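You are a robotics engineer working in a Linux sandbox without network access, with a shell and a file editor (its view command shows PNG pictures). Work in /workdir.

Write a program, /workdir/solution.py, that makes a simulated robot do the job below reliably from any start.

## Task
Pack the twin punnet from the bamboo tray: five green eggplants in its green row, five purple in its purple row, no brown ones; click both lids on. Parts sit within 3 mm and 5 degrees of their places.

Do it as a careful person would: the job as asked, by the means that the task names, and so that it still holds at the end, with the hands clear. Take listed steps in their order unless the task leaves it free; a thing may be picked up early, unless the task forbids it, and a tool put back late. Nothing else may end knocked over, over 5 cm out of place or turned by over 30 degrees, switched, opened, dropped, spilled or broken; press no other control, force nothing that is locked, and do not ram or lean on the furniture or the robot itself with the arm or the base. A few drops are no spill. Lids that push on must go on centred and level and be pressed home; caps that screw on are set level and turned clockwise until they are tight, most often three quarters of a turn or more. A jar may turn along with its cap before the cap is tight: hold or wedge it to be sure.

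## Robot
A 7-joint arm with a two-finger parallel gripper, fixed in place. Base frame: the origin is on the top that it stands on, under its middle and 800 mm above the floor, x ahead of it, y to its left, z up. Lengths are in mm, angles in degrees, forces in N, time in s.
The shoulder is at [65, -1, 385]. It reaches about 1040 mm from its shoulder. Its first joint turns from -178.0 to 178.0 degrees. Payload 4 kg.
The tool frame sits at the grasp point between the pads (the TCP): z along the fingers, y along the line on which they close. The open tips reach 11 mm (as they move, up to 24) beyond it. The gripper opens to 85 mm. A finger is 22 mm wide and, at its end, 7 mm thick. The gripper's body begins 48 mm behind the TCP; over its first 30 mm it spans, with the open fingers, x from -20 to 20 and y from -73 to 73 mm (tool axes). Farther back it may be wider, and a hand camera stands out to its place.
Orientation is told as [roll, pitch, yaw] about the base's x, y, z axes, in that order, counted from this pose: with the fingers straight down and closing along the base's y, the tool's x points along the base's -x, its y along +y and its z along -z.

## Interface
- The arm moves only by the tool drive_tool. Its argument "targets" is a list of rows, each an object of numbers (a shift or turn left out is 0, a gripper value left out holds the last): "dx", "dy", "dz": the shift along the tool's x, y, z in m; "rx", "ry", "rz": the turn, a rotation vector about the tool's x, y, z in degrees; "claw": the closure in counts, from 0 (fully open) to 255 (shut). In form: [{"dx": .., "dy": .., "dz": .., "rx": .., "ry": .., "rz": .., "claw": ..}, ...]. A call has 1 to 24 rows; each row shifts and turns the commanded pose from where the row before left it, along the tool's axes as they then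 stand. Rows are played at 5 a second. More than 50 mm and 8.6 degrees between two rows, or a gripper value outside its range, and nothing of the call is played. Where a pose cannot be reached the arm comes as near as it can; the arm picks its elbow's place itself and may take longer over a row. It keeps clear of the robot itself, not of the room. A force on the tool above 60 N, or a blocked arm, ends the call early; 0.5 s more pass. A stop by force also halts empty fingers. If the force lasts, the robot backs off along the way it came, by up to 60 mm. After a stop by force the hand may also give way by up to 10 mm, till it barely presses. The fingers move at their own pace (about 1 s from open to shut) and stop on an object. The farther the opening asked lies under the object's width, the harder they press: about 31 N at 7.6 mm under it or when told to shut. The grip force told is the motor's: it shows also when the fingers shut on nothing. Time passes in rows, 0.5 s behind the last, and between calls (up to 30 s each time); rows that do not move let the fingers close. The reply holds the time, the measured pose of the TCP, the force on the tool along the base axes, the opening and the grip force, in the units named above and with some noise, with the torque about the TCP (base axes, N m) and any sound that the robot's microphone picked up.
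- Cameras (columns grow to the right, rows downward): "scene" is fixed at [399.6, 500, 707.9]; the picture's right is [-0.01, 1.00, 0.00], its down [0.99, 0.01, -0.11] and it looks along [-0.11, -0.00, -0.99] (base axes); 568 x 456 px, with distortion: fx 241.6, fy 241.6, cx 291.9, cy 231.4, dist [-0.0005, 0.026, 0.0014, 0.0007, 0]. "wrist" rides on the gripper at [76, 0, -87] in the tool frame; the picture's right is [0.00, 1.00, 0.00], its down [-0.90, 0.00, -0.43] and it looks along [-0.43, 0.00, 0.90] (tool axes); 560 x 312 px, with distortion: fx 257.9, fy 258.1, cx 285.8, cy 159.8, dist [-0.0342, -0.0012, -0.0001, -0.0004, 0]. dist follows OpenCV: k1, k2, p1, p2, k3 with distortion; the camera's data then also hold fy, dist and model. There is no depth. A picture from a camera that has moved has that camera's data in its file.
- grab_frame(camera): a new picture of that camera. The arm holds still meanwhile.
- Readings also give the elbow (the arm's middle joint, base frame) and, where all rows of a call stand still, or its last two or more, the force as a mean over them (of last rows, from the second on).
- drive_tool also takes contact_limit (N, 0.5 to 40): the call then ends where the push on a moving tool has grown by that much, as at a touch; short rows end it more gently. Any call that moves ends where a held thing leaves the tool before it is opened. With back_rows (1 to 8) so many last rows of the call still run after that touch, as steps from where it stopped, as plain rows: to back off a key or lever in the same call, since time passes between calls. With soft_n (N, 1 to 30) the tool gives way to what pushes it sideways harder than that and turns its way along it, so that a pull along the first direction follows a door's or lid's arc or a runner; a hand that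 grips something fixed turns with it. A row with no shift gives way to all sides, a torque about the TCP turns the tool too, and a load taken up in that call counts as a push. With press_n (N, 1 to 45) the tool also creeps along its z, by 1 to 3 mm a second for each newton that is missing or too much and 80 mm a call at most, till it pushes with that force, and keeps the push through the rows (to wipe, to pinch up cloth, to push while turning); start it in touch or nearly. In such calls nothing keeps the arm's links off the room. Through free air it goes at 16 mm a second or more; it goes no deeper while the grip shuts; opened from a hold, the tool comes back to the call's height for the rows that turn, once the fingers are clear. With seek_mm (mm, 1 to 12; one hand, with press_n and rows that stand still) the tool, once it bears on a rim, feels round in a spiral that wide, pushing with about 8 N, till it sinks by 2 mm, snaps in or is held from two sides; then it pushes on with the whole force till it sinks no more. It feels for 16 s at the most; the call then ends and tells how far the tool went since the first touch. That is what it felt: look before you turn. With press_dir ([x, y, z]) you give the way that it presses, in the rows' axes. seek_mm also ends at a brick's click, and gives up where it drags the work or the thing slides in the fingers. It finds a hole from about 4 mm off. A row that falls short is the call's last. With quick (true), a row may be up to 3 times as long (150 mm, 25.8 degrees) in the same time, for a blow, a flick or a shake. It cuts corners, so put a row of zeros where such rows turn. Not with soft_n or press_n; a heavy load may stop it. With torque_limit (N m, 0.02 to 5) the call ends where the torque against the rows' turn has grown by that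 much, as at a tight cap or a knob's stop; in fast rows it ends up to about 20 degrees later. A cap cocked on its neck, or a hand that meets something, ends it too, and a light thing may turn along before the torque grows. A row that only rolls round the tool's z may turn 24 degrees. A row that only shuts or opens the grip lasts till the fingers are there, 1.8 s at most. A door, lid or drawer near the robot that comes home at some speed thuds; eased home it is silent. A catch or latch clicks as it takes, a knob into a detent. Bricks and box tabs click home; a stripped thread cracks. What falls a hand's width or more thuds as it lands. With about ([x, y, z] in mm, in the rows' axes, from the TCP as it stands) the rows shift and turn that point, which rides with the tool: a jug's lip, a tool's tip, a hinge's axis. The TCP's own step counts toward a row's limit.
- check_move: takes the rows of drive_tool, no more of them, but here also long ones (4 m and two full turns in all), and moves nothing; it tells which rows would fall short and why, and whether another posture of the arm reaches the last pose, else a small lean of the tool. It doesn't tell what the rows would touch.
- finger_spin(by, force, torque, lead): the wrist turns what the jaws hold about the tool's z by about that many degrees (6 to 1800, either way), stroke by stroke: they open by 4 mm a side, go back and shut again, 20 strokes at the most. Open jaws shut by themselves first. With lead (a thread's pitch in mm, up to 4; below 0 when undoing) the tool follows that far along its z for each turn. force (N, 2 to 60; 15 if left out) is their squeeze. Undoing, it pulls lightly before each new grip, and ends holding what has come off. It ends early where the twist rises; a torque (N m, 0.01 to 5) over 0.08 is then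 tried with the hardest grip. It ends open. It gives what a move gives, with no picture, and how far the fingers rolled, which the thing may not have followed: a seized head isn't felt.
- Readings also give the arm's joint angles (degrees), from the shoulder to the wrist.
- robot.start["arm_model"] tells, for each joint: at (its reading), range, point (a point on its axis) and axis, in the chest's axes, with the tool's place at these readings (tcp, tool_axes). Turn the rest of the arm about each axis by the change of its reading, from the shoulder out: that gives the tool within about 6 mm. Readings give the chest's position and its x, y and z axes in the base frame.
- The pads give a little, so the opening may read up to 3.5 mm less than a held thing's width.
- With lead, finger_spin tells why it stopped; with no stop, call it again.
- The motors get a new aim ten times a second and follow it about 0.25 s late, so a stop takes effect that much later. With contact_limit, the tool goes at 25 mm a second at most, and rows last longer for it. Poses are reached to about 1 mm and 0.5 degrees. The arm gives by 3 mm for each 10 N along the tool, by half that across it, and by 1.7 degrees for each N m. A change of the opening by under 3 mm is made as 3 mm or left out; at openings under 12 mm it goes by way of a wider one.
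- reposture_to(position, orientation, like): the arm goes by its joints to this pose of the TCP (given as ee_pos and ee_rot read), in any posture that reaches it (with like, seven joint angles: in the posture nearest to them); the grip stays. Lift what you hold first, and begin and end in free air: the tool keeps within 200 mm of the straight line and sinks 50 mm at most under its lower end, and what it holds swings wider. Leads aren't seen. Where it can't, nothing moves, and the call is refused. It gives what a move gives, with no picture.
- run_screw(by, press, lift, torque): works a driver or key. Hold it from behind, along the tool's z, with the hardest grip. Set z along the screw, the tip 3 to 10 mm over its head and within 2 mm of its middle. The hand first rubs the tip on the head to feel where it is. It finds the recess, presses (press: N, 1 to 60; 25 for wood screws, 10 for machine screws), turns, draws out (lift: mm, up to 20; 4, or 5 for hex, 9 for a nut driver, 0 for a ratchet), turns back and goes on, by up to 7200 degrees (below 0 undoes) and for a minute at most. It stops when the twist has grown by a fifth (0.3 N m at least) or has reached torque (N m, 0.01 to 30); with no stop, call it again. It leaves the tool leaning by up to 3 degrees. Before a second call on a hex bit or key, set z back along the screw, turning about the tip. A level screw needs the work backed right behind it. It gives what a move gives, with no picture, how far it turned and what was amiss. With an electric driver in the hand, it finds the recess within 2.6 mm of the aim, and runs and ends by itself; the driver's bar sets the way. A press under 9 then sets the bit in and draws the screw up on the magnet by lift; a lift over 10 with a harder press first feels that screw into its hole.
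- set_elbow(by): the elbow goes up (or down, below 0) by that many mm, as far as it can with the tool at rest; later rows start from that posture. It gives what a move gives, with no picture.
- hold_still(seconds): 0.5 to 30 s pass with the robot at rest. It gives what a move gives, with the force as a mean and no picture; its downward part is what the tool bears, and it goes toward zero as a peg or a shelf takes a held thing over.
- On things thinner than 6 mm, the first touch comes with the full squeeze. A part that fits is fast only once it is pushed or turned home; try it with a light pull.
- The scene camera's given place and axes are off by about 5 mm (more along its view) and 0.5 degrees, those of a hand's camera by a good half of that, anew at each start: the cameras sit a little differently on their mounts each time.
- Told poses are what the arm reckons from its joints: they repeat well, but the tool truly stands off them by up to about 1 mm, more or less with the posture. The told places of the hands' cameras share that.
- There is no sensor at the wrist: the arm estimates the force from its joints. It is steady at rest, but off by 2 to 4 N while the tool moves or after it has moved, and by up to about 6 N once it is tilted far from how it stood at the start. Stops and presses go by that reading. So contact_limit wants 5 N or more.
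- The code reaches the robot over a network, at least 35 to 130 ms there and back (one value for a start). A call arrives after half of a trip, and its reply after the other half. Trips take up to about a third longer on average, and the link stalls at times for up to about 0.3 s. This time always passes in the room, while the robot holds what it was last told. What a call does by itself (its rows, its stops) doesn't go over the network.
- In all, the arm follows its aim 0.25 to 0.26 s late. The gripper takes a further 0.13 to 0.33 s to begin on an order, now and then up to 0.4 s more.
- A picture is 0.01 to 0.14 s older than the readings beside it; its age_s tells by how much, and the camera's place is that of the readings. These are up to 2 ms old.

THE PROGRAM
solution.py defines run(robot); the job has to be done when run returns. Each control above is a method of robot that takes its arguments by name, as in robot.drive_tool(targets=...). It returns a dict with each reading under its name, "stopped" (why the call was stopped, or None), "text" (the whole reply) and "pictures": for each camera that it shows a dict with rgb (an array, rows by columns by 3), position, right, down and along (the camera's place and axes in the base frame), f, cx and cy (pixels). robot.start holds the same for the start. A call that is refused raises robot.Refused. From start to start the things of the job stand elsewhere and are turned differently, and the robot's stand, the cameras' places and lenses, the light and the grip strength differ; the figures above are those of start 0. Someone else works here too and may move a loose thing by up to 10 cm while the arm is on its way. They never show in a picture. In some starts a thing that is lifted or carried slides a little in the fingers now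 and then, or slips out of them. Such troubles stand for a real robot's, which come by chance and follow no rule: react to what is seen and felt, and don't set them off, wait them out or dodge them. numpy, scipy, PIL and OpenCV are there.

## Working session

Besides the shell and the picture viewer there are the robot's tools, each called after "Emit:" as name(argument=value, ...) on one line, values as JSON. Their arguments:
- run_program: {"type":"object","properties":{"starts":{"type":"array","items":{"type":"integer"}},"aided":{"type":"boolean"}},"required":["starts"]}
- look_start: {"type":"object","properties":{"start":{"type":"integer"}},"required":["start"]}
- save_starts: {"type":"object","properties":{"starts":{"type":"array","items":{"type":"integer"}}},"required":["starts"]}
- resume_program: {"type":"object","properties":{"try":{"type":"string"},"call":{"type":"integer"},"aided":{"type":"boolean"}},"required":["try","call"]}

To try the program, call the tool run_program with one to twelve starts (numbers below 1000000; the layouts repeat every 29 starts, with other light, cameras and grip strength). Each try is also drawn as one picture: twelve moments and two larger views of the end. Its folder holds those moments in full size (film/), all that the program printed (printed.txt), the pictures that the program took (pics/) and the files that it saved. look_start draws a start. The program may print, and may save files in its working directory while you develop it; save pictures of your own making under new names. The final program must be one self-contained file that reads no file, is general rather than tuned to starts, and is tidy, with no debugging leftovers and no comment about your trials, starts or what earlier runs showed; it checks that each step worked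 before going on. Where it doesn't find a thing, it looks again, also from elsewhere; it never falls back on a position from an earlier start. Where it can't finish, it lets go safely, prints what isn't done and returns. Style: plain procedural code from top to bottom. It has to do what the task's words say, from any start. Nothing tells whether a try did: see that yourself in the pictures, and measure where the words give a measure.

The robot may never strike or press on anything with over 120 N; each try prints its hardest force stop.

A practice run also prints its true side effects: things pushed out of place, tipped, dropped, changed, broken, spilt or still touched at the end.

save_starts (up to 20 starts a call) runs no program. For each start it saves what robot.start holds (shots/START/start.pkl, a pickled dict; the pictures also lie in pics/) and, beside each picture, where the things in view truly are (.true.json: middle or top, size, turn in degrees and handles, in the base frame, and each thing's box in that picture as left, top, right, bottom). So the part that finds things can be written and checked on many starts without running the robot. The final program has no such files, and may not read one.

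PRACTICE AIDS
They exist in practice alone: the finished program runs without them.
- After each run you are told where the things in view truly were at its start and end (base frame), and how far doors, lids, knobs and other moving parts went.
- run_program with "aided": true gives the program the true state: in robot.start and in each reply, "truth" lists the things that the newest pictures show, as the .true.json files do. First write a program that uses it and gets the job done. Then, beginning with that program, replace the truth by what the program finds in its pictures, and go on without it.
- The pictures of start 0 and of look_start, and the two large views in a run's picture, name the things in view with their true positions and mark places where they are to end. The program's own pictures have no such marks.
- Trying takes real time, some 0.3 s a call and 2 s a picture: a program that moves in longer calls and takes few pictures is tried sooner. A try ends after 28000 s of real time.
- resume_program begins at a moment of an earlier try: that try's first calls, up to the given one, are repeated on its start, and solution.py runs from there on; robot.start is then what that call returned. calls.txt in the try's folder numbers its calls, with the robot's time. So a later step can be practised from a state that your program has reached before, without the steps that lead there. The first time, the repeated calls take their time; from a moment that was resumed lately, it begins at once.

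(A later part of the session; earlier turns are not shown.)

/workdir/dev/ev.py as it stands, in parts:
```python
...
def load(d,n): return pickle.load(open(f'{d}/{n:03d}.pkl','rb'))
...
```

Emit:
run_program(starts=[211,212,213,214,215,216,217,219,220,221,222,223])

```text
start 211: the program ran to its end; ended at 381 s after 303 calls; force stops 0; side effects: none; picture: runs/048_start211/film.png
truly, at the start (base frame, mm): trimmed eggplant middle [810.0, 99.0, 24.0], turned -40.0 degrees; trimmed eggplant middle [756.0, 106.0, 24.0], turned 100.0 degrees; trimmed eggplant middle [699.0, 110.0, 24.0], turned -74.0 degrees; trimmed eggplant middle [751.0, 47.0, 24.0], turned -5.0 degrees; trimmed eggplant middle [693.0, 53.0, 24.0], turned -14.0 degrees; trimmed eggplant middle [801.0, -22.0, 24.0], turned -155.0 degrees; trimmed eggplant middle [744.0, -13.0, 24.0], turned -101.0 degrees; trimmed eggplant middle [683.0, -8.0, 24.0], turned 72.0 degrees; trimmed eggplant middle [736.0, -69.0, 24.0], turned 145.0 degrees; trimmed eggplant middle [680.0, -63.0, 24.0], turned 171.0 degrees; punnet lid middle [434.0, 15.0, 21.0], turned 179.0 degrees; punnet lid middle [303.0, 42.0, 21.0], turned 154.0 degrees; scale bowl middle [420.0, -510.0, 212.0], turned -180.0 degrees; dial scale cradle middle [420.0, -510.0, 185.0], slid to -0.0 (shut -2.0, open 16.0); scale needle middle [420.0, -440.0, 94.0], turned to -0.0 degrees (shut -60.0, open 410.0); dial scale middle [420.0, -509.0, 83.0], turned -180.0 degrees
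truly, at the end (base frame, mm): trimmed eggplant middle [585.0, 102.0, 31.0], turned 42.0 degrees; trimmed eggplant middle [523.0, 61.0, 31.0], turned 100.0 degrees; trimmed eggplant middle [583.0, -25.0, 31.0], turned -75.0 degrees; trimmed eggplant middle [523.0, 18.0, 31.0], turned -5.0 degrees; trimmed eggplant middle [585.0, -68.0, 31.0], turned -13.0 degrees; trimmed eggplant middle [522.0, 102.0, 31.0], turned -64.0 degrees; trimmed eggplant middle [584.0, 60.0, 31.0], turned -102.0 degrees; trimmed eggplant middle [522.0, -25.0, 31.0], turned 72.0 degrees; trimmed eggplant middle [585.0, 18.0, 31.0], turned 146.0 degrees; trimmed eggplant middle [523.0, -67.0, 31.0], turned 172.0 degrees; punnet lid middle [585.0, 17.0, 39.0], turned 180.0 degrees; punnet lid middle [523.0, 17.0, 39.0], turned 180.0 degrees; twin punnet middle [554.0, 17.0, 18.0], turned -180.0 degrees; bamboo tray middle [745.0, 16.0, 8.0], turned 174.0 degrees; spoiled eggplant middle [808.0, 39.0, 24.0], turned 93.0 degrees; spoiled eggplant middle [793.0, -77.0, 24.0], turned 122.0 degrees
truly, parts that move: dial scale cradle slides from -2 (shut) to 16 (open) mm: -0 at the start, -0 to -0 on the way, -0 at the end; scale needle turns from -60 (shut) to 410 (open) degrees: -0 at the start, -0 to -0 on the way, -0 at the end; top left drawer unit drawer slides from 0 (shut) to 393 (open) mm: 0 at the start, 0 to 0 on the way, 0 at the end; top right drawer unit drawer slides from 0 (shut) to 393 (open) mm: 0 at the start, 0 to 0 on the way, 0 at the end

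start 212: the program ran to its end; ended at 374 s after 285 calls; force stops 0; side effects: none; picture: runs/048_start212/film.png
truly, at the start (base frame, mm): trimmed eggplant middle [546.0, 595.0, 24.0], turned 12.0 degrees; trimmed eggplant middle [506.0, 556.0, 24.0], turned 152.0 degrees; trimmed eggplant middle [467.0, 515.0, 24.0], turned -23.0 degrees; trimmed eggplant middle [549.0, 516.0, 24.0], turned 46.0 degrees; trimmed eggplant middle [509.0, 475.0, 24.0], turned 38.0 degrees; trimmed eggplant middle [635.0, 513.0, 24.0], turned -103.0 degrees; trimmed eggplant middle [592.0, 474.0, 24.0], turned -50.0 degrees; trimmed eggplant middle [550.0, 429.0, 24.0], turned 124.0 degrees; trimmed eggplant middle [631.0, 433.0, 24.0], turned -163.0 degrees; trimmed eggplant middle [591.0, 392.0, 24.0], turned -137.0 degrees; punnet lid middle [343.0, 259.0, 21.0], turned -132.0 degrees; punnet lid middle [327.0, 134.0, 21.0], turned -145.0 degrees; scale bowl middle [693.0, -99.0, 212.0], turned -135.0 degrees; scale needle middle [644.0, -50.0, 94.0], turned to -0.0 degrees (shut -60.0, open 410.0); dial scale cradle middle [693.0, -99.0, 185.0], slid to -0.0 (shut -2.0, open 16.0); dial scale middle [693.0, -99.0, 83.0], turned -135.0 degrees
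truly, at the end (base frame, mm): trimmed eggplant middle [377.0, 450.0, 31.0], turned 96.0 degrees; trimmed eggplant middle [394.0, 347.0, 31.0], turned 151.0 degrees; trimmed eggplant middle [497.0, 330.0, 31.0], turned -23.0 degrees; trimmed eggplant middle [362.0, 378.0, 31.0], turned 46.0 degrees; trimmed eggplant middle [467.0, 360.0, 31.0], turned 38.0 degrees; trimmed eggplant middle [333.0, 407.0, 31.0], turned -10.0 degrees; trimmed eggplant middle [406.0, 420.0, 31.0], turned -51.0 degrees; trimmed eggplant middle [454.0, 287.0, 31.0], turned 123.0 degrees; trimmed eggplant middle [437.0, 392.0, 31.0], turned -163.0 degrees; trimmed eggplant middle [422.0, 317.0, 31.0], turned -137.0 degrees; punnet lid middle [436.0, 390.0, 39.0], turned -135.0 degrees; punnet lid middle [393.0, 347.0, 39.0], turned -135.0 degrees; twin punnet middle [415.0, 369.0, 18.0], turned -135.0 degrees; bamboo tray middle [570.0, 493.0, 8.0], turned -135.0 degrees; spoiled eggplant middle [591.0, 556.0, 24.0], turned 145.0 degrees; spoiled eggplant middle [673.0, 472.0, 24.0], turned 174.0 degrees
truly, parts that move: scale needle turns from -60 (shut) to 410 (open) degrees: -0 at the start, -0 to -0 on the way, -0 at the end; dial scale cradle slides from -2 (shut) to 16 (open) mm: -0 at the start, -0 to -0 on the way, -0 at the end

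start 213: the program ran to its end; ended at 489 s after 387 calls; force stops 0; side effects: none; picture: runs/048_start213/film.png
truly, at the start (base frame, mm): trimmed eggplant middle [506.0, 623.0, 24.0], turned 15.0 degrees; trimmed eggplant middle [469.0, 583.0, 24.0], turned 154.0 degrees; trimmed eggplant middle [432.0, 539.0, 24.0], turned -20.0 degrees; trimmed eggplant middle [514.0, 544.0, 24.0], turned 49.0 degrees; trimmed eggplant middle [475.0, 501.0, 24.0], turned 41.0 degrees; trimmed eggplant middle [599.0, 546.0, 24.0], turned -100.0 degrees; trimmed eggplant middle [559.0, 504.0, 24.0], turned -47.0 degrees; trimmed eggplant middle [519.0, 457.0, 24.0], turned 127.0 degrees; trimmed eggplant middle [600.0, 465.0, 24.0], turned -160.0 degrees; trimmed eggplant middle [562.0, 423.0, 24.0], turned -134.0 degrees; punnet lid middle [297.0, 295.0, 21.0], turned -137.0 degrees; punnet lid middle [202.0, 228.0, 21.0], turned -128.0 degrees; scale bowl middle [658.0, -64.0, 212.0], turned -135.0 degrees; dial scale cradle middle [658.0, -64.0, 185.0], slid to -0.0 (shut -2.0, open 16.0); scale needle middle [608.0, -14.0, 94.0], turned to -0.0 degrees (shut -60.0, open 410.0); zero screw middle [600.0, -121.0, 110.0], turned to 0.0 degrees (shut -150.0, open 150.0)
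truly, at the end (base frame, mm): trimmed eggplant middle [342.0, 485.0, 31.0], turned 95.0 degrees; trimmed eggplant middle [358.0, 382.0, 31.0], turned 154.0 degrees; trimmed eggplant middle [462.0, 365.0, 31.0], turned -20.0 degrees; trimmed eggplant middle [327.0, 412.0, 31.0], turned 53.0 degrees; trimmed eggplant middle [432.0, 396.0, 31.0], turned 40.0 degrees; trimmed eggplant middle [298.0, 442.0, 31.0], turned -11.0 degrees; trimmed eggplant middle [401.0, 425.0, 31.0], turned -47.0 degrees; trimmed eggplant middle [417.0, 322.0, 31.0], turned 127.0 degrees; trimmed eggplant middle [370.0, 455.0, 31.0], turned -161.0 degrees; trimmed eggplant middle [387.0, 352.0, 31.0], turned -134.0 degrees; punnet lid middle [401.0, 425.0, 39.0], turned -135.0 degrees; punnet lid middle [357.0, 382.0, 39.0], turned -135.0 degrees; twin punnet middle [379.0, 403.0, 18.0], turned -135.0 degrees; bamboo tray middle [536.0, 522.0, 8.0], turned -132.0 degrees; spoiled eggplant middle [554.0, 587.0, 24.0], turned 148.0 degrees; spoiled eggplant middle [639.0, 507.0, 24.0], turned 177.0 degrees
truly, parts that move: dial scale cradle slides from -2 (shut) to 16 (open) mm: -0 at the start, -0 to -0 on the way, -0 at the end; scale needle turns from -60 (shut) to 410 (open) degrees: -0 at the start, -0 to -0 on the way, -0 at the end; zero screw turns from -150 (shut) to 150 (open) degrees: 0 at the start, 0 to 0 on the way, 0 at the end

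start 214: the program ran to its end; ended at 443 s after 356 calls; force stops 0; side effects: none; picture: runs/048_start214/film.png
truly, at the start (base frame, mm): trimmed eggplant middle [531.0, 568.0, 24.0], turned 6.0 degrees; trimmed eggplant middle [488.0, 533.0, 24.0], turned 146.0 degrees; trimmed eggplant middle [445.0, 495.0, 24.0], turned -29.0 degrees; trimmed eggplant middle [527.0, 489.0, 24.0], turned 41.0 degrees; trimmed eggplant middle [483.0, 451.0, 24.0], turned 32.0 degrees; trimmed eggplant middle [612.0, 477.0, 24.0], turned -109.0 degrees; trimmed eggplant middle [566.0, 442.0, 24.0], turned -55.0 degrees; trimmed eggplant middle [519.0, 402.0, 24.0], turned 118.0 degrees; trimmed eggplant middle [600.0, 398.0, 24.0], turned -169.0 degrees; trimmed eggplant middle [557.0, 361.0, 24.0], turned -143.0 degrees; punnet lid middle [294.0, 244.0, 21.0], turned -137.0 degrees; punnet lid middle [245.0, 116.0, 21.0], turned -142.0 degrees; twin punnet middle [379.0, 332.0, 18.0], turned -135.0 degrees; scale needle middle [608.0, -85.0, 94.0], turned to -0.0 degrees (shut -60.0, open 410.0); spoiled eggplant middle [646.0, 433.0, 24.0], turned 168.0 degrees; scale bowl middle [658.0, -134.0, 212.0], turned -135.0 degrees
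truly, at the end (base frame, mm): trimmed eggplant middle [342.0, 415.0, 31.0], turned 91.0 degrees; trimmed eggplant middle [326.0, 340.0, 31.0], turned 154.0 degrees; trimmed eggplant middle [432.0, 324.0, 31.0], turned -28.0 degrees; trimmed eggplant middle [357.0, 311.0, 31.0], turned 40.0 degrees; trimmed eggplant middle [462.0, 294.0, 31.0], turned 32.0 degrees; trimmed eggplant middle [297.0, 370.0, 31.0], turned -14.0 degrees; trimmed eggplant middle [372.0, 384.0, 31.0], turned -57.0 degrees; trimmed eggplant middle [388.0, 280.0, 31.0], turned 116.0 degrees; trimmed eggplant middle [402.0, 355.0, 31.0], turned -169.0 degrees; trimmed eggplant middle [417.0, 252.0, 31.0], turned -143.0 degrees; punnet lid middle [401.0, 355.0, 39.0], turned -135.0 degrees; punnet lid middle [357.0, 311.0, 39.0], turned -135.0 degrees; twin punnet middle [379.0, 333.0, 18.0], turned -135.0 degrees; bamboo tray middle [545.0, 464.0, 8.0], turned -140.0 degrees; spoiled eggplant middle [572.0, 524.0, 24.0], turned 139.0 degrees; spoiled eggplant middle [646.0, 433.0, 24.0], turned 168.0 degrees
truly, parts that move: scale needle turns from -60 (shut) to 410 (open) degrees: -0 at the start, -0 to -0 on the way, -0 at the end

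start 215: the program ran to its end; ended at 385 s after 301 calls; force stops 0; side effects: none; picture: runs/048_start215/film.png
truly, at the start (base frame, mm): trimmed eggplant middle [509.0, 560.0, 24.0], turned 15.0 degrees; trimmed eggplant middle [472.0, 519.0, 24.0], turned 155.0 degrees; trimmed eggplant middle [435.0, 476.0, 24.0], turned -20.0 degrees; trimmed eggplant middle [517.0, 481.0, 24.0], turned 49.0 degrees; trimmed eggplant middle [478.0, 438.0, 24.0], turned 41.0 degrees; trimmed eggplant middle [602.0, 483.0, 24.0], turned -100.0 degrees; trimmed eggplant middle [562.0, 441.0, 24.0], turned -47.0 degrees; trimmed eggplant middle [522.0, 394.0, 24.0], turned 127.0 degrees; trimmed eggplant middle [602.0, 402.0, 24.0], turned -160.0 degrees; trimmed eggplant middle [565.0, 360.0, 24.0], turned -134.0 degrees; punnet lid middle [293.0, 229.0, 21.0], turned -133.0 degrees; punnet lid middle [249.0, 142.0, 21.0], turned -145.0 degrees; scale bowl middle [658.0, -134.0, 212.0], turned -135.0 degrees; scale needle middle [608.0, -85.0, 94.0], turned to -0.0 degrees (shut -60.0, open 410.0); dial scale cradle middle [658.0, -134.0, 185.0], slid to -0.0 (shut -2.0, open 16.0); twin punnet middle [379.0, 332.0, 18.0], turned -135.0 degrees
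truly, at the end (base frame, mm): trimmed eggplant middle [341.0, 415.0, 31.0], turned 98.0 degrees; trimmed eggplant middle [356.0, 311.0, 31.0], turned 154.0 degrees; trimmed eggplant middle [462.0, 294.0, 31.0], turned -21.0 degrees; trimmed eggplant middle [327.0, 342.0, 31.0], turned 49.0 degrees; trimmed eggplant middle [430.0, 324.0, 31.0], turned 41.0 degrees; trimmed eggplant middle [297.0, 370.0, 31.0], turned -7.0 degrees; trimmed eggplant middle [401.0, 355.0, 31.0], turned -47.0 degrees; trimmed eggplant middle [417.0, 252.0, 31.0], turned 126.0 degrees; trimmed eggplant middle [371.0, 385.0, 31.0], turned -160.0 degrees; trimmed eggplant middle [387.0, 282.0, 31.0], turned -135.0 degrees; punnet lid middle [401.0, 355.0, 39.0], turned -135.0 degrees; punnet lid middle [357.0, 311.0, 39.0], turned -135.0 degrees; twin punnet middle [379.0, 333.0, 18.0], turned -135.0 degrees; bamboo tray middle [539.0, 459.0, 8.0], turned -131.0 degrees; spoiled eggplant middle [556.0, 523.0, 24.0], turned 148.0 degrees; spoiled eggplant middle [642.0, 444.0, 24.0], turned 177.0 degrees
truly, parts that move: scale needle turns from -60 (shut) to 410 (open) degrees: -0 at the start, -0 to -0 on the way, -0 at the end; dial scale cradle slides from -2 (shut) to 16 (open) mm: -0 at the start, -0 to -0 on the way, -0 at the end

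start 216: the program ran to its end; ended at 366 s after 286 calls; force stops 0; side effects: none; picture: runs/048_start216/film.png
truly, at the start (base frame, mm): trimmed eggplant middle [561.0, 568.0, 24.0], turned 15.0 degrees; trimmed eggplant middle [524.0, 527.0, 24.0], turned 155.0 degrees; trimmed eggplant middle [488.0, 483.0, 24.0], turned -19.0 degrees; trimmed eggplant middle [569.0, 489.0, 24.0], turned 50.0 degrees; trimmed eggplant middle [531.0, 446.0, 24.0], turned 42.0 degrees; trimmed eggplant middle [655.0, 492.0, 24.0], turned -100.0 degrees; trimmed eggplant middle [615.0, 450.0, 24.0], turned -46.0 degrees; trimmed eggplant middle [576.0, 403.0, 24.0], turned 127.0 degrees; trimmed eggplant middle [656.0, 412.0, 24.0], turned -160.0 degrees; trimmed eggplant middle [619.0, 368.0, 24.0], turned -134.0 degrees; punnet lid middle [325.0, 282.0, 21.0], turned -131.0 degrees; punnet lid middle [217.0, 215.0, 21.0], turned -111.0 degrees; twin punnet middle [414.0, 368.0, 18.0], turned -135.0 degrees; bamboo tray middle [591.0, 468.0, 8.0], turned -131.0 degrees; spoiled eggplant middle [609.0, 532.0, 24.0], turned 148.0 degrees
truly, at the end (base frame, mm): trimmed eggplant middle [376.0, 451.0, 31.0], turned 100.0 degrees; trimmed eggplant middle [393.0, 345.0, 31.0], turned 155.0 degrees; trimmed eggplant middle [497.0, 330.0, 31.0], turned -19.0 degrees; trimmed eggplant middle [363.0, 376.0, 31.0], turned 50.0 degrees; trimmed eggplant middle [467.0, 359.0, 31.0], turned 42.0 degrees; trimmed eggplant middle [334.0, 406.0, 31.0], turned -4.0 degrees; trimmed eggplant middle [437.0, 390.0, 31.0], turned -47.0 degrees; trimmed eggplant middle [453.0, 287.0, 31.0], turned 127.0 degrees; trimmed eggplant middle [406.0, 419.0, 31.0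], turned -59.0 degrees; trimmed eggplant middle [422.0, 315.0, 31.0], turned -133.0 degrees; punnet lid middle [437.0, 390.0, 39.0], turned -135.0 degrees; punnet lid middle [393.0, 346.0, 39.0], turned -135.0 degrees; twin punnet middle [415.0, 368.0, 18.0], turned -135.0 degrees; bamboo tray middle [591.0, 468.0, 8.0], turned -131.0 degrees; spoiled eggplant middle [609.0, 532.0, 24.0], turned 148.0 degrees; spoiled eggplant middle [695.0, 454.0, 24.0], turned 177.0 degrees

start 217: the program ran to its end; ended at 406 s after 309 calls; force stops 0; side effects: none; picture: runs/048_start217/film.png
truly, at the start (base frame, mm): trimmed eggplant middle [776.0, 120.0, 24.0], turned -36.0 degrees; trimmed eggplant middle [721.0, 123.0, 24.0], turned 103.0 degrees; trimmed eggplant middle [664.0, 124.0, 24.0], turned -71.0 degrees; trimmed eggplant middle [720.0, 64.0, 24.0], turned -2.0 degrees; trimmed eggplant middle [662.0, 67.0, 24.0], turned -10.0 degrees; trimmed eggplant middle [774.0, -2.0, 24.0], turned -151.0 degrees; trimmed eggplant middle [717.0, 4.0, 24.0], turned -98.0 degrees; trimmed eggplant middle [655.0, 5.0, 24.0], turned 76.0 degrees; trimmed eggplant middle [712.0, -52.0, 24.0], turned 149.0 degrees; trimmed eggplant middle [655.0, -50.0, 24.0], turned 175.0 degrees; punnet lid middle [365.0, 95.0, 21.0], turned -180.0 degrees; punnet lid middle [250.0, 31.0, 21.0], turned 180.0 degrees; twin punnet middle [503.0, 67.0, 18.0], turned 180.0 degrees; bamboo tray middle [716.0, 33.0, 8.0], turned 177.0 degrees; spoiled eggplant middle [770.0, -57.0, 24.0], turned 126.0 degrees; spoiled eggplant middle [777.0, 60.0, 24.0], turned 97.0 degrees
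truly, at the end (base frame, mm): trimmed eggplant middle [534.0, 152.0, 31.0], turned 44.0 degrees; trimmed eggplant middle [474.0, 109.0, 31.0], turned 103.0 degrees; trimmed eggplant middle [535.0, 25.0, 31.0], turned -71.0 degrees; trimmed eggplant middle [473.0, 67.0, 31.0], turned -2.0 degrees; trimmed eggplant middle [535.0, -18.0, 31.0], turned -10.0 degrees; trimmed eggplant middle [473.0, 152.0, 31.0], turned -151.0 degrees; trimmed eggplant middle [536.0, 110.0, 31.0], turned -99.0 degrees; trimmed eggplant middle [473.0, -18.0, 31.0], turned 76.0 degrees; trimmed eggplant middle [536.0, 68.0, 31.0], turned 149.0 degrees; trimmed eggplant middle [472.0, 26.0, 31.0], turned 175.0 degrees; punnet lid middle [534.0, 67.0, 39.0], turned -180.0 degrees; punnet lid middle [472.0, 67.0, 39.0], turned -180.0 degrees; twin punnet middle [503.0, 67.0, 18.0], turned 180.0 degrees; bamboo tray middle [716.0, 33.0, 8.0], turned 177.0 degrees; spoiled eggplant middle [777.0, 60.0, 24.0], turned 97.0 degrees; spoiled eggplant middle [770.0, -57.0, 24.0], turned 126.0 degrees
truly, parts that move: top left drawer unit drawer slides from 0 (shut) to 393 (open) mm: 0 at the start, 0 to 0 on the way, 0 at the end; top right drawer unit drawer slides from 0 (shut) to 393 (open) mm: 0 at the start, 0 to 0 on the way, 0 at the end

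start 219: the program ran to its end; ended at 383 s after 303 calls; force stops 0; side effects: none; picture: runs/048_start219/film.png
truly, at the start (base frame, mm): trimmed eggplant middle [761.0, 74.0, 24.0], turned -31.0 degrees; trimmed eggplant middle [706.0, 72.0, 24.0], turned 109.0 degrees; trimmed eggplant middle [649.0, 68.0, 24.0], turned -66.0 degrees; trimmed eggplant middle [710.0, 13.0, 24.0], turned 3.0 degrees; trimmed eggplant middle [652.0, 11.0, 24.0], turned -5.0 degrees; trimmed eggplant middle [770.0, -47.0, 24.0], turned -146.0 degrees; trimmed eggplant middle [712.0, -47.0, 24.0], turned -93.0 degrees; trimmed eggplant middle [651.0, -51.0, 24.0], turned 81.0 degrees; trimmed eggplant middle [713.0, -103.0, 24.0], turned 154.0 degrees; trimmed eggplant middle [656.0, -106.0, 24.0], turned 180.0 degrees; punnet lid middle [364.0, -81.0, 21.0], turned -180.0 degrees; punnet lid middle [265.0, -37.0, 21.0], turned -176.0 degrees
truly, at the end (base frame, mm): trimmed eggplant middle [535.0, 50.0, 31.0], turned -31.0 degrees; trimmed eggplant middle [473.0, -33.0, 31.0], turned 108.0 degrees; trimmed eggplant middle [534.0, -119.0, 31.0], turned -66.0 degrees; trimmed eggplant middle [473.0, 9.0, 31.0], turned 3.0 degrees; trimmed eggplant middle [536.0, -76.0, 31.0], turned -5.0 degrees; trimmed eggplant middle [472.0, 51.0, 31.0], turned -146.0 degrees; trimmed eggplant middle [536.0, -33.0, 31.0], turned -93.0 degrees; trimmed eggplant middle [473.0, -119.0, 31.0], turned 81.0 degrees; trimmed eggplant middle [536.0, 9.0, 31.0], turned 154.0 degrees; trimmed eggplant middle [473.0, -75.0, 31.0], turned -180.0 degrees; punnet lid middle [535.0, -33.0, 39.0], turned 180.0 degrees; punnet lid middle [473.0, -33.0, 39.0], turned -180.0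 degrees; twin punnet middle [504.0, -33.0, 18.0], turned 180.0 degrees; bamboo tray middle [709.0, -18.0, 8.0], turned -178.0 degrees; spoiled eggplant middle [768.0, 14.0, 24.0], turned 102.0 degrees; spoiled eggplant middle [771.0, -102.0, 24.0], turned 131.0 degrees

start 220: the program ran to its end; ended at 435 s after 347 calls; force stops 0; side effects: none; picture: runs/048_start220/film.png
truly, at the start (base frame, mm): trimmed eggplant middle [494.0, 526.0, 24.0], turned 11.0 degrees; trimmed eggplant middle [454.0, 488.0, 24.0], turned 150.0 degrees; trimmed eggplant middle [414.0, 448.0, 24.0], turned -24.0 degrees; trimmed eggplant middle [496.0, 447.0, 24.0], turned 45.0 degrees; trimmed eggplant middle [455.0, 406.0, 24.0], turned 37.0 degrees; trimmed eggplant middle [582.0, 442.0, 24.0], turned -104.0 degrees; trimmed eggplant middle [538.0, 404.0, 24.0], turned -51.0 degrees; trimmed eggplant middle [495.0, 360.0, 24.0], turned 123.0 degrees; trimmed eggplant middle [576.0, 362.0, 24.0], turned -164.0 degrees; trimmed eggplant middle [536.0, 322.0, 24.0], turned -138.0 degrees; punnet lid middle [259.0, 211.0, 21.0], turned -139.0 degrees; punnet lid middle [206.0, 86.0, 21.0], turned -112.0 degrees; twin punnet middle [344.0, 297.0, 18.0], turned -135.0 degrees; bamboo tray middle [517.0, 423.0, 8.0], turned -136.0 degrees; spoiled eggplant middle [539.0, 486.0, 24.0], turned 144.0 degrees; spoiled eggplant middle [619.0, 401.0, 24.0], turned 173.0 degrees
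truly, at the end (base frame, mm): trimmed eggplant middle [307.0, 379.0, 31.0], turned 11.0 degrees; trimmed eggplant middle [322.0, 276.0, 31.0], turned 151.0 degrees; trimmed eggplant middle [397.0, 289.0, 31.0], turned -24.0 degrees; trimmed eggplant middle [293.0, 306.0, 31.0], turned 45.0 degrees; trimmed eggplant middle [428.0, 259.0, 31.0], turned 37.0 degrees; trimmed eggplant middle [262.0, 335.0, 31.0], turned -104.0 degrees; trimmed eggplant middle [336.0, 349.0, 31.0], turned -51.0 degrees; trimmed eggplant middle [382.0, 215.0, 31.0], turned 122.0 degrees; trimmed eggplant middle [367.0, 320.0, 31.0], turned -164.0 degrees; trimmed eggplant middle [352.0, 244.0, 31.0], turned -138.0 degrees; punnet lid middle [366.0, 319.0, 39.0], turned -135.0 degrees; punnet lid middle [322.0, 276.0, 39.0], turned -135.0 degrees; twin punnet middle [344.0, 297.0, 18.0], turned -135.0 degrees; bamboo tray middle [517.0, 423.0, 8.0], turned -136.0 degrees; spoiled eggplant middle [539.0, 486.0, 24.0], turned 144.0 degrees; spoiled eggplant middle [619.0, 401.0, 24.0], turned 173.0 degrees
truly, parts that move: top left drawer unit drawer slides from 0 (shut) to 393 (open) mm: 0 at the start, 0 to 0 on the way, 0 at the end; top right drawer unit drawer slides from 0 (shut) to 393 (open) mm: 0 at the start, 0 to 0 on the way, 0 at the end

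start 221: the program ran to its end; ended at 466 s after 362 calls; force stops 0; side effects: none; picture: runs/048_start221/film.png
truly, at the start (base frame, mm): trimmed eggplant middle [433.0, 543.0, 24.0], turned 11.0 degrees; trimmed eggplant middle [394.0, 505.0, 24.0], turned 151.0 degrees; trimmed eggplant middle [354.0, 464.0, 24.0], turned -23.0 degrees; trimmed eggplant middle [436.0, 464.0, 24.0], turned 46.0 degrees; trimmed eggplant middle [395.0, 423.0, 24.0], turned 38.0 degrees; trimmed eggplant middle [522.0, 460.0, 24.0], turned -103.0 degrees; trimmed eggplant middle [479.0, 422.0, 24.0], turned -50.0 degrees; trimmed eggplant middle [436.0, 377.0, 24.0], turned 124.0 degrees; trimmed eggplant middle [517.0, 380.0, 24.0], turned -164.0 degrees; trimmed eggplant middle [477.0, 340.0, 24.0], turned -137.0 degrees; punnet lid middle [249.0, 211.0, 21.0], turned -141.0 degrees; punnet lid middle [219.0, 116.0, 21.0], turned -136.0 degrees; twin punnet middle [344.0, 297.0, 18.0], turned -135.0 degrees
truly, at the end (base frame, mm): trimmed eggplant middle [306.0, 381.0, 31.0], turned 11.0 degrees; trimmed eggplant middle [322.0, 277.0, 31.0], turned 151.0 degrees; trimmed eggplant middle [426.0, 260.0, 31.0], turned -24.0 degrees; trimmed eggplant middle [292.0, 307.0, 31.0], turned 45.0 degrees; trimmed eggplant middle [395.0, 291.0, 31.0], turned 37.0 degrees; trimmed eggplant middle [261.0, 336.0, 31.0], turned -104.0 degrees; trimmed eggplant middle [335.0, 350.0, 31.0], turned -50.0 degrees; trimmed eggplant middle [382.0, 216.0, 31.0], turned 123.0 degrees; trimmed eggplant middle [366.0, 322.0, 31.0], turned -163.0 degrees; trimmed eggplant middle [352.0, 247.0, 31.0], turned -137.0 degrees; punnet lid middle [366.0, 320.0, 39.0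], turned -135.0 degrees; punnet lid middle [322.0, 276.0, 39.0], turned -135.0 degrees; twin punnet middle [344.0, 298.0, 18.0], turned -135.0 degrees; bamboo tray middle [457.0, 441.0, 8.0], turned -135.0 degrees; spoiled eggplant middle [478.0, 504.0, 24.0], turned 144.0 degrees; spoiled eggplant middle [559.0, 420.0, 24.0], turned 173.0 degrees
truly, parts that move: scale needle turns from -60 (shut) to 410 (open) degrees: -0 at the start, -0 to -0 on the way, -0 at the end

start 222: the program ran to its end; ended at 403 s after 308 calls; force stops 0; side effects: none; picture: runs/048_start222/film.png
truly, at the start (base frame, mm): trimmed eggplant middle [506.0, 542.0, 24.0], turned 15.0 degrees; trimmed eggplant middle [469.0, 501.0, 24.0], turned 155.0 degrees; trimmed eggplant middle [433.0, 457.0, 24.0], turned -19.0 degrees; trimmed eggplant middle [514.0, 464.0, 24.0], turned 50.0 degrees; trimmed eggplant middle [476.0, 420.0, 24.0], turned 42.0 degrees; trimmed eggplant middle [600.0, 466.0, 24.0], turned -99.0 degrees; trimmed eggplant middle [560.0, 424.0, 24.0], turned -46.0 degrees; trimmed eggplant middle [521.0, 377.0, 24.0], turned 128.0 degrees; trimmed eggplant middle [601.0, 386.0, 24.0], turned -160.0 degrees; trimmed eggplant middle [564.0, 343.0, 24.0], turned -133.0 degrees; punnet lid middle [267.0, 256.0, 21.0], turned -132.0 degrees; punnet lid middle [240.0, 142.0, 21.0], turned -128.0 degrees; scale bowl middle [658.0, -134.0, 212.0], turned -135.0 degrees; dial scale cradle middle [658.0, -134.0, 185.0], slid to -0.0 (shut -2.0, open 16.0); scale needle middle [608.0, -85.0, 94.0], turned to -0.0 degrees (shut -60.0, open 410.0); dial scale middle [657.0, -134.0, 83.0], turned -135.0 degrees
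truly, at the end (base frame, mm): trimmed eggplant middle [342.0, 414.0, 31.0], turned 16.0 degrees; trimmed eggplant middle [357.0, 311.0, 31.0], turned 155.0 degrees; trimmed eggplant middle [462.0, 295.0, 31.0], turned -19.0 degrees; trimmed eggplant middle [328.0, 341.0, 31.0], turned 50.0 degrees; trimmed eggplant middle [432.0, 325.0, 31.0], turned 42.0 degrees; trimmed eggplant middle [296.0, 371.0, 31.0], turned -99.0 degrees; trimmed eggplant middle [402.0, 356.0, 31.0], turned -46.0 degrees; trimmed eggplant middle [418.0, 251.0, 31.0], turned 127.0 degrees; trimmed eggplant middle [372.0, 385.0, 31.0], turned -159.0 degrees; trimmed eggplant middle [387.0, 280.0, 31.0], turned -133.0 degrees; punnet lid middle [402.0, 354.0, 39.0], turned -135.0 degrees; punnet lid middle [358.0, 310.0, 39.0], turned -135.0 degrees; twin punnet middle [380.0, 332.0, 18.0], turned -135.0 degrees; bamboo tray middle [537.0, 442.0, 8.0], turned -131.0 degrees; spoiled eggplant middle [554.0, 506.0, 24.0], turned 148.0 degrees; spoiled eggplant middle [640.0, 428.0, 24.0], turned 177.0 degrees
truly, parts that move: dial scale cradle slides from -2 (shut) to 16 (open) mm: -0 at the start, -0 to -0 on the way, -0 at the end; scale needle turns from -60 (shut) to 410 (open) degrees: -0 at the start, -0 to -0 on the way, -0 at the end; zero screw turns from -150 (shut) to 150 (open) degrees: 0 at the start, 0 to 0 on the way, 0 at the end

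start 223: the program ran to its end; ended at 419 s after 339 calls; force stops 0; side effects: none; picture: runs/048_start223/film.png
truly, at the start (base frame, mm): trimmed eggplant middle [524.0, 550.0, 24.0], turned 14.0 degrees; trimmed eggplant middle [486.0, 510.0, 24.0], turned 154.0 degrees; trimmed eggplant middle [449.0, 467.0, 24.0], turned -21.0 degrees; trimmed eggplant middle [530.0, 471.0, 24.0], turned 48.0 degrees; trimmed eggplant middle [491.0, 428.0, 24.0], turned 40.0 degrees; trimmed eggplant middle [616.0, 472.0, 24.0], turned -101.0 degrees; trimmed eggplant middle [575.0, 431.0, 24.0], turned -48.0 degrees; trimmed eggplant middle [535.0, 384.0, 24.0], turned 126.0 degrees; trimmed eggplant middle [615.0, 391.0, 24.0], turned -161.0 degrees; trimmed eggplant middle [577.0, 349.0, 24.0], turned -135.0 degrees; punnet lid middle [269.0, 257.0, 21.0], turned 45.0 degrees; punnet lid middle [217.0, 135.0, 21.0], turned -140.0 degrees; twin punnet middle [379.0, 332.0, 18.0], turned -135.0 degrees; scale needle middle [608.0, -85.0, 94.0], turned to -0.0 degrees (shut -60.0, open 410.0); scale bowl middle [658.0, -134.0, 212.0], turned -135.0 degrees; bamboo tray middle [552.0, 449.0, 8.0], turned -132.0 degrees
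truly, at the end (base frame, mm): trimmed eggplant middle [342.0, 414.0, 31.0], turned 99.0 degrees; trimmed eggplant middle [358.0, 310.0, 31.0], turned 154.0 degrees; trimmed eggplant middle [462.0, 294.0, 31.0], turned -22.0 degrees; trimmed eggplant middle [329.0, 341.0, 31.0], turned 49.0 degrees; trimmed eggplant middle [431.0, 324.0, 31.0], turned 40.0 degrees; trimmed eggplant middle [298.0, 371.0, 31.0], turned -7.0 degrees; trimmed eggplant middle [401.0, 354.0, 31.0], turned -48.0 degrees; trimmed eggplant middle [419.0, 251.0, 31.0], turned 126.0 degrees; trimmed eggplant middle [372.0, 385.0, 31.0], turned -161.0 degrees; trimmed eggplant middle [386.0, 281.0, 31.0], turned -135.0 degrees; punnet lid middle [401.0, 355.0, 39.0], turned 45.0 degrees; punnet lid middle [358.0, 311.0, 39.0], turned -135.0 degrees; twin punnet middle [379.0, 333.0, 18.0], turned -135.0 degrees; bamboo tray middle [552.0, 449.0, 8.0], turned -132.0 degrees; spoiled eggplant middle [571.0, 513.0, 24.0], turned 147.0 degrees; spoiled eggplant middle [655.0, 433.0, 24.0], turned 176.0 degrees
truly, parts that move: scale needle turns from -60 (shut) to 410 (open) degrees: -0 at the start, -0 to -0 on the way, -0 at the end; top left drawer unit drawer slides from 0 (shut) to 393 (open) mm: 0 at the start, 0 to 0 on the way, 0 at the end; top right drawer unit drawer slides from 0 (shut) to 393 (open) mm: 0 at the start, 0 to 0 on the way, 0 at the end
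```

```bash
cd /workdir && cp solution.py dev/final_048.py && cat > dev/m048.py <<'E'
import numpy as np
D={
211:((554,17,180),[(585,102),(523,61),(583,-25),(523,18),(585,-68),(522,102),(584,60),(522,-25),(585,18),(523,-67)],[(585,17),(523,17)]),
212:((415,369,-135),[(377,450),(394,347),(497,330),(362,378),(467,360),(333,407),(406,420),(454,287),(437,392),(422,317)],[(436,390),(393,347)]),
213:((379,403,-135),[(342,485),(358,382),(462,365),(327,412),(432,396),(298,442),(401,425),(417,322),(370,455),(387,352)],[(401,425),(357,382)]),
214:((379,333,-135),[(342,415),(326,340),(432,324),(357,311),(462,294),(297,370),(372,384),(388,280),(402,355),(417,252)],[(401,355),(357,311)]),
215:((379,333,-135),[(341,415),(356,311),(462,294),(327,342),(430,324),(297,370),(401,355),(417,252),(371,385),(387,282)],[(401,355),(357,311)]),
216:((415,368,-135),[(376,451),(393,345),(497,330),(363,376),(467,359),(334,406),(437,390),(453,287),(406,419),(422,315)],[(437,390),(393,346)]),
217:((503,67,180),[(534,152),(474,109),(535,25),(473,67),(535,-18),(473,152),(536,110),(473,-18),(536,68),(472,26)],[(534,67),(472,67)]),
219:((504,-33,180),[(535,50),(473,-33),(534,-119),(473,9),(536,-76),(472,51),(536,-33),(473,-119),(536,9),(473,-75)],[(535,-33),(473,-33)]),
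220:((344,297,-135),[(307,379),(322,276),(397,289),(293,306),(428,259),(262,335),(336,349),(382,215),(367,320),(352,244)],[(366,319),(322,276)]),
221:((344,298,-135),[(306,381),(322,277),(426,260),(292,307),(395,291),(261,336),(335,350),(382,216),(366,322),(352,247)],[(366,320),(322,276)]),
222:((380,332,-135),[(342,414),(357,311),(462,295),(328,341),(432,325),(296,371),(402,356),(418,251),(372,385),(387,280)],[(402,354),(358,310)]),
223:((379,333,-135),[(342,414),(358,310),(462,294),(329,341),(431,324),(298,371),(401,354),(419,251),(372,385),(386,281)],[(401,355),(358,311)]),
}
for s,(p,e,l) in D.items():
    a=np.radians(p[2]+180); R=np.array([[np.cos(a),-np.sin(a)],[np.sin(a),np.cos(a)]])
    c=np.array(p[:2],float)
    q=(np.array(e)-c)@R
    side=np.array([1,-1]*5)
    k=np.round(q[:,1]/42.5)
    d=np.c_[q[:,0]-31*side,q[:,1]-42.5*k]
    ok=sorted(k[::2])==[-2,-1,0,1,2]==sorted(k[1::2])
    ql=(np.array(l)-c)@R-[[31,0],[-31,0]]
    print(s,ok,np.round(np.linalg.norm(d,axis=1),1), 'max',np.linalg.norm(d,axis=1).max().round(1),'lids',np.linalg.norm(ql,axis=1).round(1))
E
python3 dev/m048.py; for d in runs/048_*; do echo "$d: printed=[$(cat $d/printed.txt 2>/dev/null | tr '\n' ' ')] pics=$(ls $d/pics | grep -c png)"; done; head -5 runs/048_start213/calls.txt; ls runs/048_start213 runs/048_start213/film
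```

```text
211 True [0.  1.5 2.1 1.  0.  1.  1.1 1.1 1.  1. ] max 2.1 lids [0. 0.]
212 True [1.  0.9 0.8 1.3 0.9 0.2 1.3 0.8 1.1 1.1] max 1.3 lids [1.3 0.1]
213 True [1.2 1.3 1.  0.9 1.5 1.3 0.1 1.  0.9 1. ] max 1.5 lids [0.1 0.9]
214 True [1.2 1.5 1.3 0.1 1.3 1.2 1.5 1.3 1.1 1. ] max 1.5 lids [0.1 0.1]
215 True [0.2 1.1 1.3 0.9 1.3 1.2 0.1 1.  0.1 1. ] max 1.3 lids [0.1 0.1]
216 True [1.3 1.1 0.2 0.1 0.9 1.  0.1 1.  1.3 1.5] max 1.5 lids [0.1 0.1]
217 True [0.  2.1 1.1 1.  1.  1.  2.1 1.  2.2 1.5] max 2.2 lids [0. 0.]
219 True [2.  0.  1.4 0.5 1.1 1.4 1.  1.  1.1 0.5] max 2.0 lids [0. 0.]
220 True [1.2 0.9 1.  1.3 2.  0.2 0.1 0.2 1.5 1. ] max 2.0 lids [0.1 0.9]
221 True [1.  0.9 0.2 0.9 1.5 1.  0.9 0.2 2.1 1. ] max 2.1 lids [0.1 0.1]
222 True [0.2 1.4 1.2 0.9 1.1 2.1 2.1 1.  1.  1.1] max 2.1 lids [0.1 0.1]
223 True [1.6 1.4 1.3 2.  0.9 1.  0.9 1.8 1.1 1.1] max 2.0 lids [0.1 0.9]
runs/048_start211: printed=[] pics=71
runs/048_start212: printed=[] pics=67
runs/048_start213: printed=[] pics=88
runs/048_start214: printed=[] pics=86
runs/048_start215: printed=[] pics=71
runs/048_start216: printed=[] pics=68
runs/048_start217: printed=[] pics=71
runs/048_start219: printed=[] pics=72
runs/048_start220: printed=[] pics=81
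runs/048_start221: printed=[] pics=89
runs/048_start222: printed=[] pics=73
runs/048_start223: printed=[] pics=84
1 13.9 s reposture_to
2 14.9 s drive_tool
3 15.0 s grab_frame
4 16.8 s drive_tool
5 16.9 s grab_frame
runs/048_start213:
calls.txt
film
film.png
pics
printed.txt
solution.py

runs/048_start213/film:
00_0s.png
01_31s.png
02_54s.png
03_76s.png
04_100s.png
05_127s.png
06_169s.png
07_211s.png
08_262s.png
09_323s.png
10_400s.png
11_489s.png
```

View /workdir/runs/048_start213/film.png

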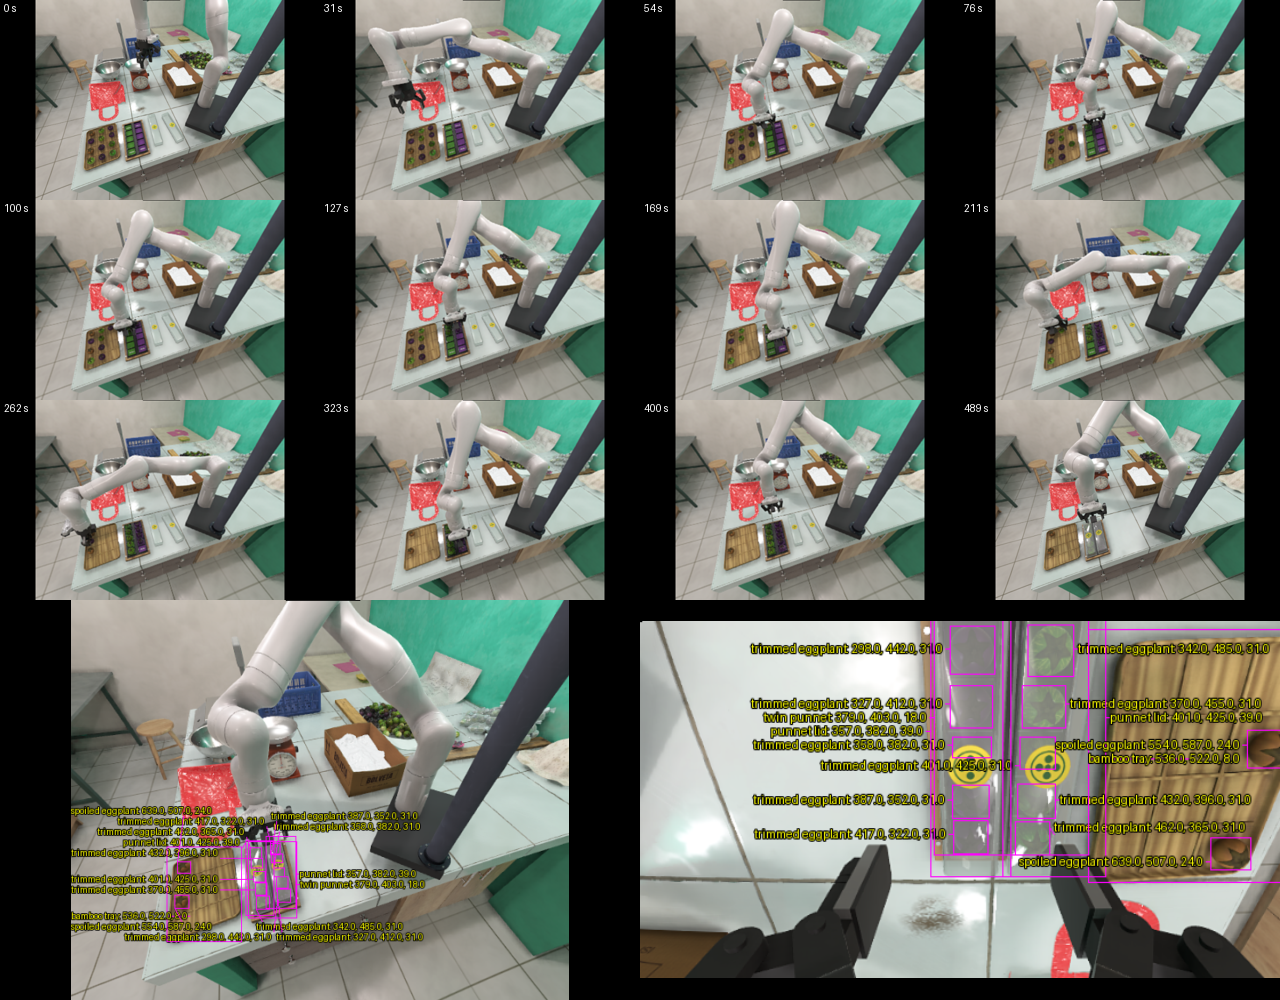

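```bash
cd /workdir && python3 - <<'E'
from PIL import Image, ImageDraw
import glob
ds=sorted(glob.glob('runs/048_*'))
W,H=420,234
im=Image.new('RGB',(W*3,H*4))
for i,d in enumerate(ds):
    f=sorted(glob.glob(d+'/pics/*.png'))[-1]
    p=Image.open(f).convert('RGB').resize((W,H),Image.LANCZOS)
    ImageDraw.Draw(p).text((4,4),d[-3:],fill=(255,0,0))
    im.paste(p,((i%3)*W,(i//3)*H))
im.save('dev/a.png')
E
for s in 211 212 213 214 215 216 217 219 220 221 222 223; do echo $s hold_still=$(grep -c hold_still runs/048_start$s/calls.txt) repost=$(grep -c reposture runs/048_start$s/calls.txt); done; cat runs/048_start213/pics/$(ls runs/048_start213/pics | grep json | tail -1)
```

```text
211 hold_still=0 repost=1
212 hold_still=0 repost=1
213 hold_still=6 repost=1
214 hold_still=2 repost=1
215 hold_still=0 repost=1
216 hold_still=1 repost=1
217 hold_still=0 repost=2
219 hold_still=0 repost=1
220 hold_still=1 repost=1
221 hold_still=2 repost=1
222 hold_still=0 repost=1
223 hold_still=2 repost=1
{"position": [302.2, 435.9, 219.5], "right": [0.7072, 0.7071, -0.0025], "down": [0.6392, -0.6378, 0.4296], "along": [0.3022, -0.3054, -0.903], "f": 257.9, "cx": 285.8, "cy": 159.8, "fy": 258.1, "dist": [-0.0342, -0.0012, -0.0001, -0.0004, 0], "model": "radial", "age_s": 0.105}
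```

View /workdir/dev/a.png

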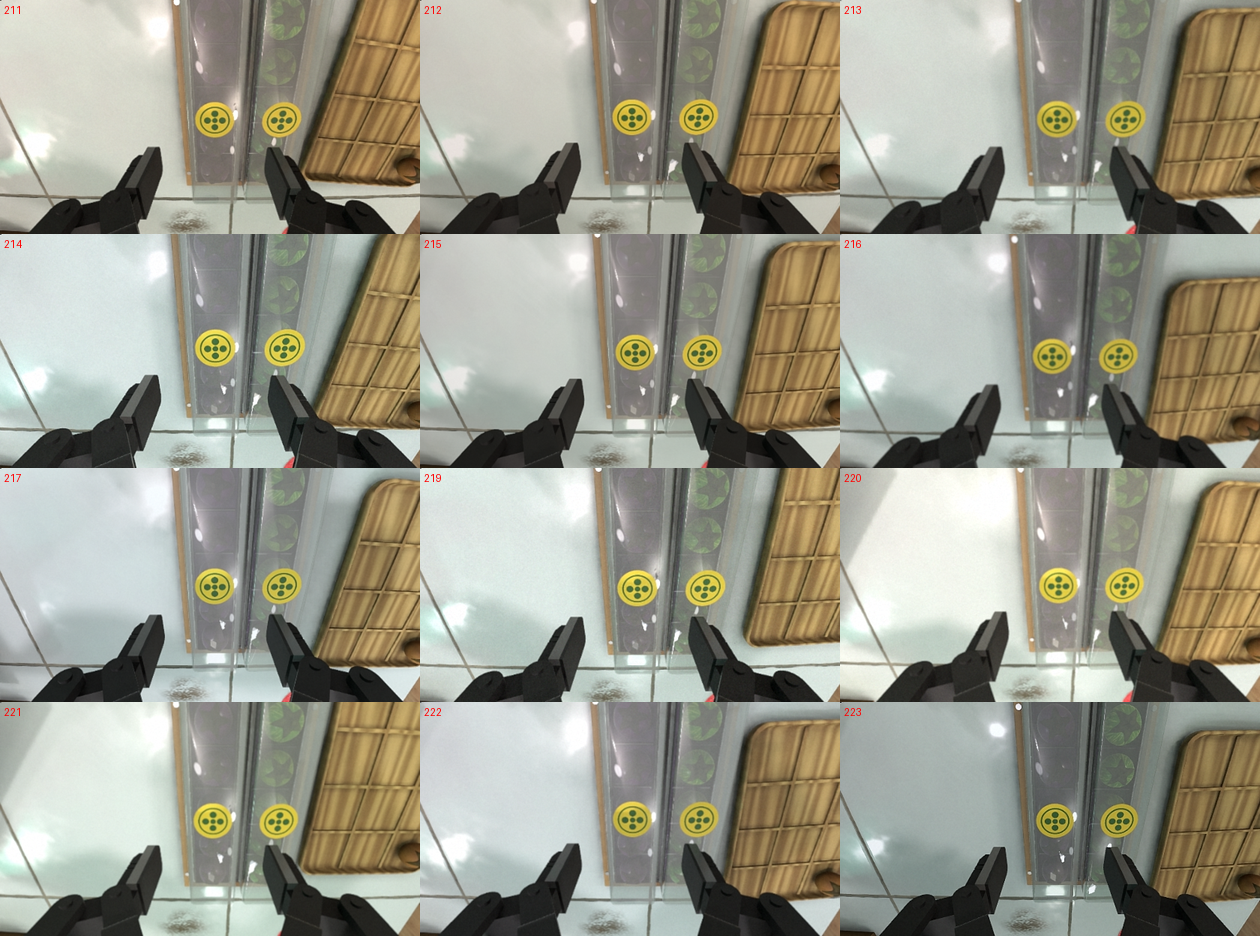

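```bash
cd /workdir && cat > dev/strip.py <<'E'
import sys,glob
from PIL import Image, ImageDraw
d,out,a,b=sys.argv[1],sys.argv[2],int(sys.argv[3]),int(sys.argv[4])
fs=sorted(glob.glob(d+'/pics/*.png'))[a:b]
n=8;W,H=200,112
im=Image.new('RGB',(W*n,H*((len(fs)+n-1)//n)))
for i,f in enumerate(fs):
    p=Image.open(f).convert('RGB').resize((W,H),Image.LANCZOS)
    ImageDraw.Draw(p).text((2,2),f.split('/')[-1][:3],fill=(255,0,0))
    im.paste(p,((i%n)*W,(i//n)*H))
im.save(out)
E
python3 dev/strip.py runs/048_start213 dev/a.png 8 88; python3 dev/strip.py runs/048_start214 dev/b.png 8 88; python3 dev/strip.py runs/048_start221 dev/c.png 8 89
python3 - <<'E'
import glob,json,numpy as np
# sequence of camera places, compact: T over tray, C cell, L lids, relative to punnet
P={213:(379,403,-135),214:(379,333,-135),216:(415,368,-135),220:(344,297,-135),221:(344,298,-135),223:(379,333,-135),211:(554,17,180),212:(415,369,-135),215:(379,333,-135),217:(503,67,180),219:(504,-33,180),222:(380,332,-135)}
for s,p in sorted(P.items()):
    a=np.radians(p[2]+180); R=np.array([[np.cos(a),-np.sin(a)],[np.sin(a),np.cos(a)]])
    out=[]
    for f in sorted(glob.glob(f'/workdir/runs/048_start{s}/pics/*wrist.json'))[8:]:
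        j=json.load(open(f)); c=np.array(j['position']); q=(c[:2]-p[:2])@R
        if c[2]>270: out.append('S')
        elif abs(abs(q[0])-31)<2 and 185<c[2]<191: out.append(('g' if q[0]>0 else 'p')+str(int(round((q[1]-16*0)/42.5+2))))
        elif q[0]>40: out.append('t')
        else: out.append('.')
    print(s,''.join(out))
E
```

```text
211 SSttp0ttp1ttg0ttg1ttg2ttg3ttp2ttp3ttp4ttg4p0p1p2p3p4g0g1g2g3g4.S.......S...S......
212 SSttp0ttg0ttp1ttg1ttp2ttg2ttp3ttg3ttg4ttp4p0p1p2p3p4g0g1g2g3g4.S.......S......
213 SSttg0ttp0p0ttg1ttp1ttp2ttp3ttg2ttg3ttg4ttp4p0p1p2p3p3p3p3p3p3p3p3p3p3p3p4g0g1g2g3g4p0p1p2p3p4g0g1g2g3g4.S.......S......
214 SSttp0ttp1ttg0ttg1ttg2ttg3ttp2ttp3ttp4ttg4p0p1p1p1p1p1p2p3p4g0g1g2g3g4p0p1p2p3p4g0g1g2g3g4.S.......S...S.......
215 SSttg0ttp0ttg1ttp1ttp2ttp3ttg2ttg3ttg4ttp4p0p1p2p3p4g0g1g2g3g4.S.......S...S......
216 SSttg0ttp0ttg1ttp1ttp2ttp3p3ttg2ttg3ttg4ttp4p0p1p2p3p4g0g1g2g3g4.S.......S......
217 SSttp0ttp1ttg0ttg1ttg2ttg3ttp2ttp3ttp4ttg4p0p1p2p3p4g0g1g2g3g4.S.......S...S......
219 SStt.ttp0ttg1ttp1tt.tt.ttg2ttg3tt.ttp4...p3p4..g2g3g4.S.......S....S......
220 SSttp0ttp1ttg0ttg1ttg2ttp2ttg3g3g3ttp3ttg4ttp4p0p1p2p3p4g0g1g2g3g4.S.......S...S..S....S......
221 SSttp0ttp1ttg0ttg1ttg2ttp2ttp3ttg3ttg4ttp4p4p4p0p1p2p3p4g0g1g2g3g3g3g4p0p1p2p3p4g0g1g2g3g4.S........S...S..S......
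222 SSttg0ttp0ttg1ttp1ttp2ttp3ttg2ttg3ttg4ttp4p0p1p2p3p4g0g1g2g3g4.S........S....S......
223 SSttg0ttp0ttg1ttp1ttp2ttp3ttg2ttg3ttg4ttp4p0p1p2p3p3p4.g1g1g1g2g3g4p0p1p2p3p4g0g1g2g3g4.S.......S...S......
```

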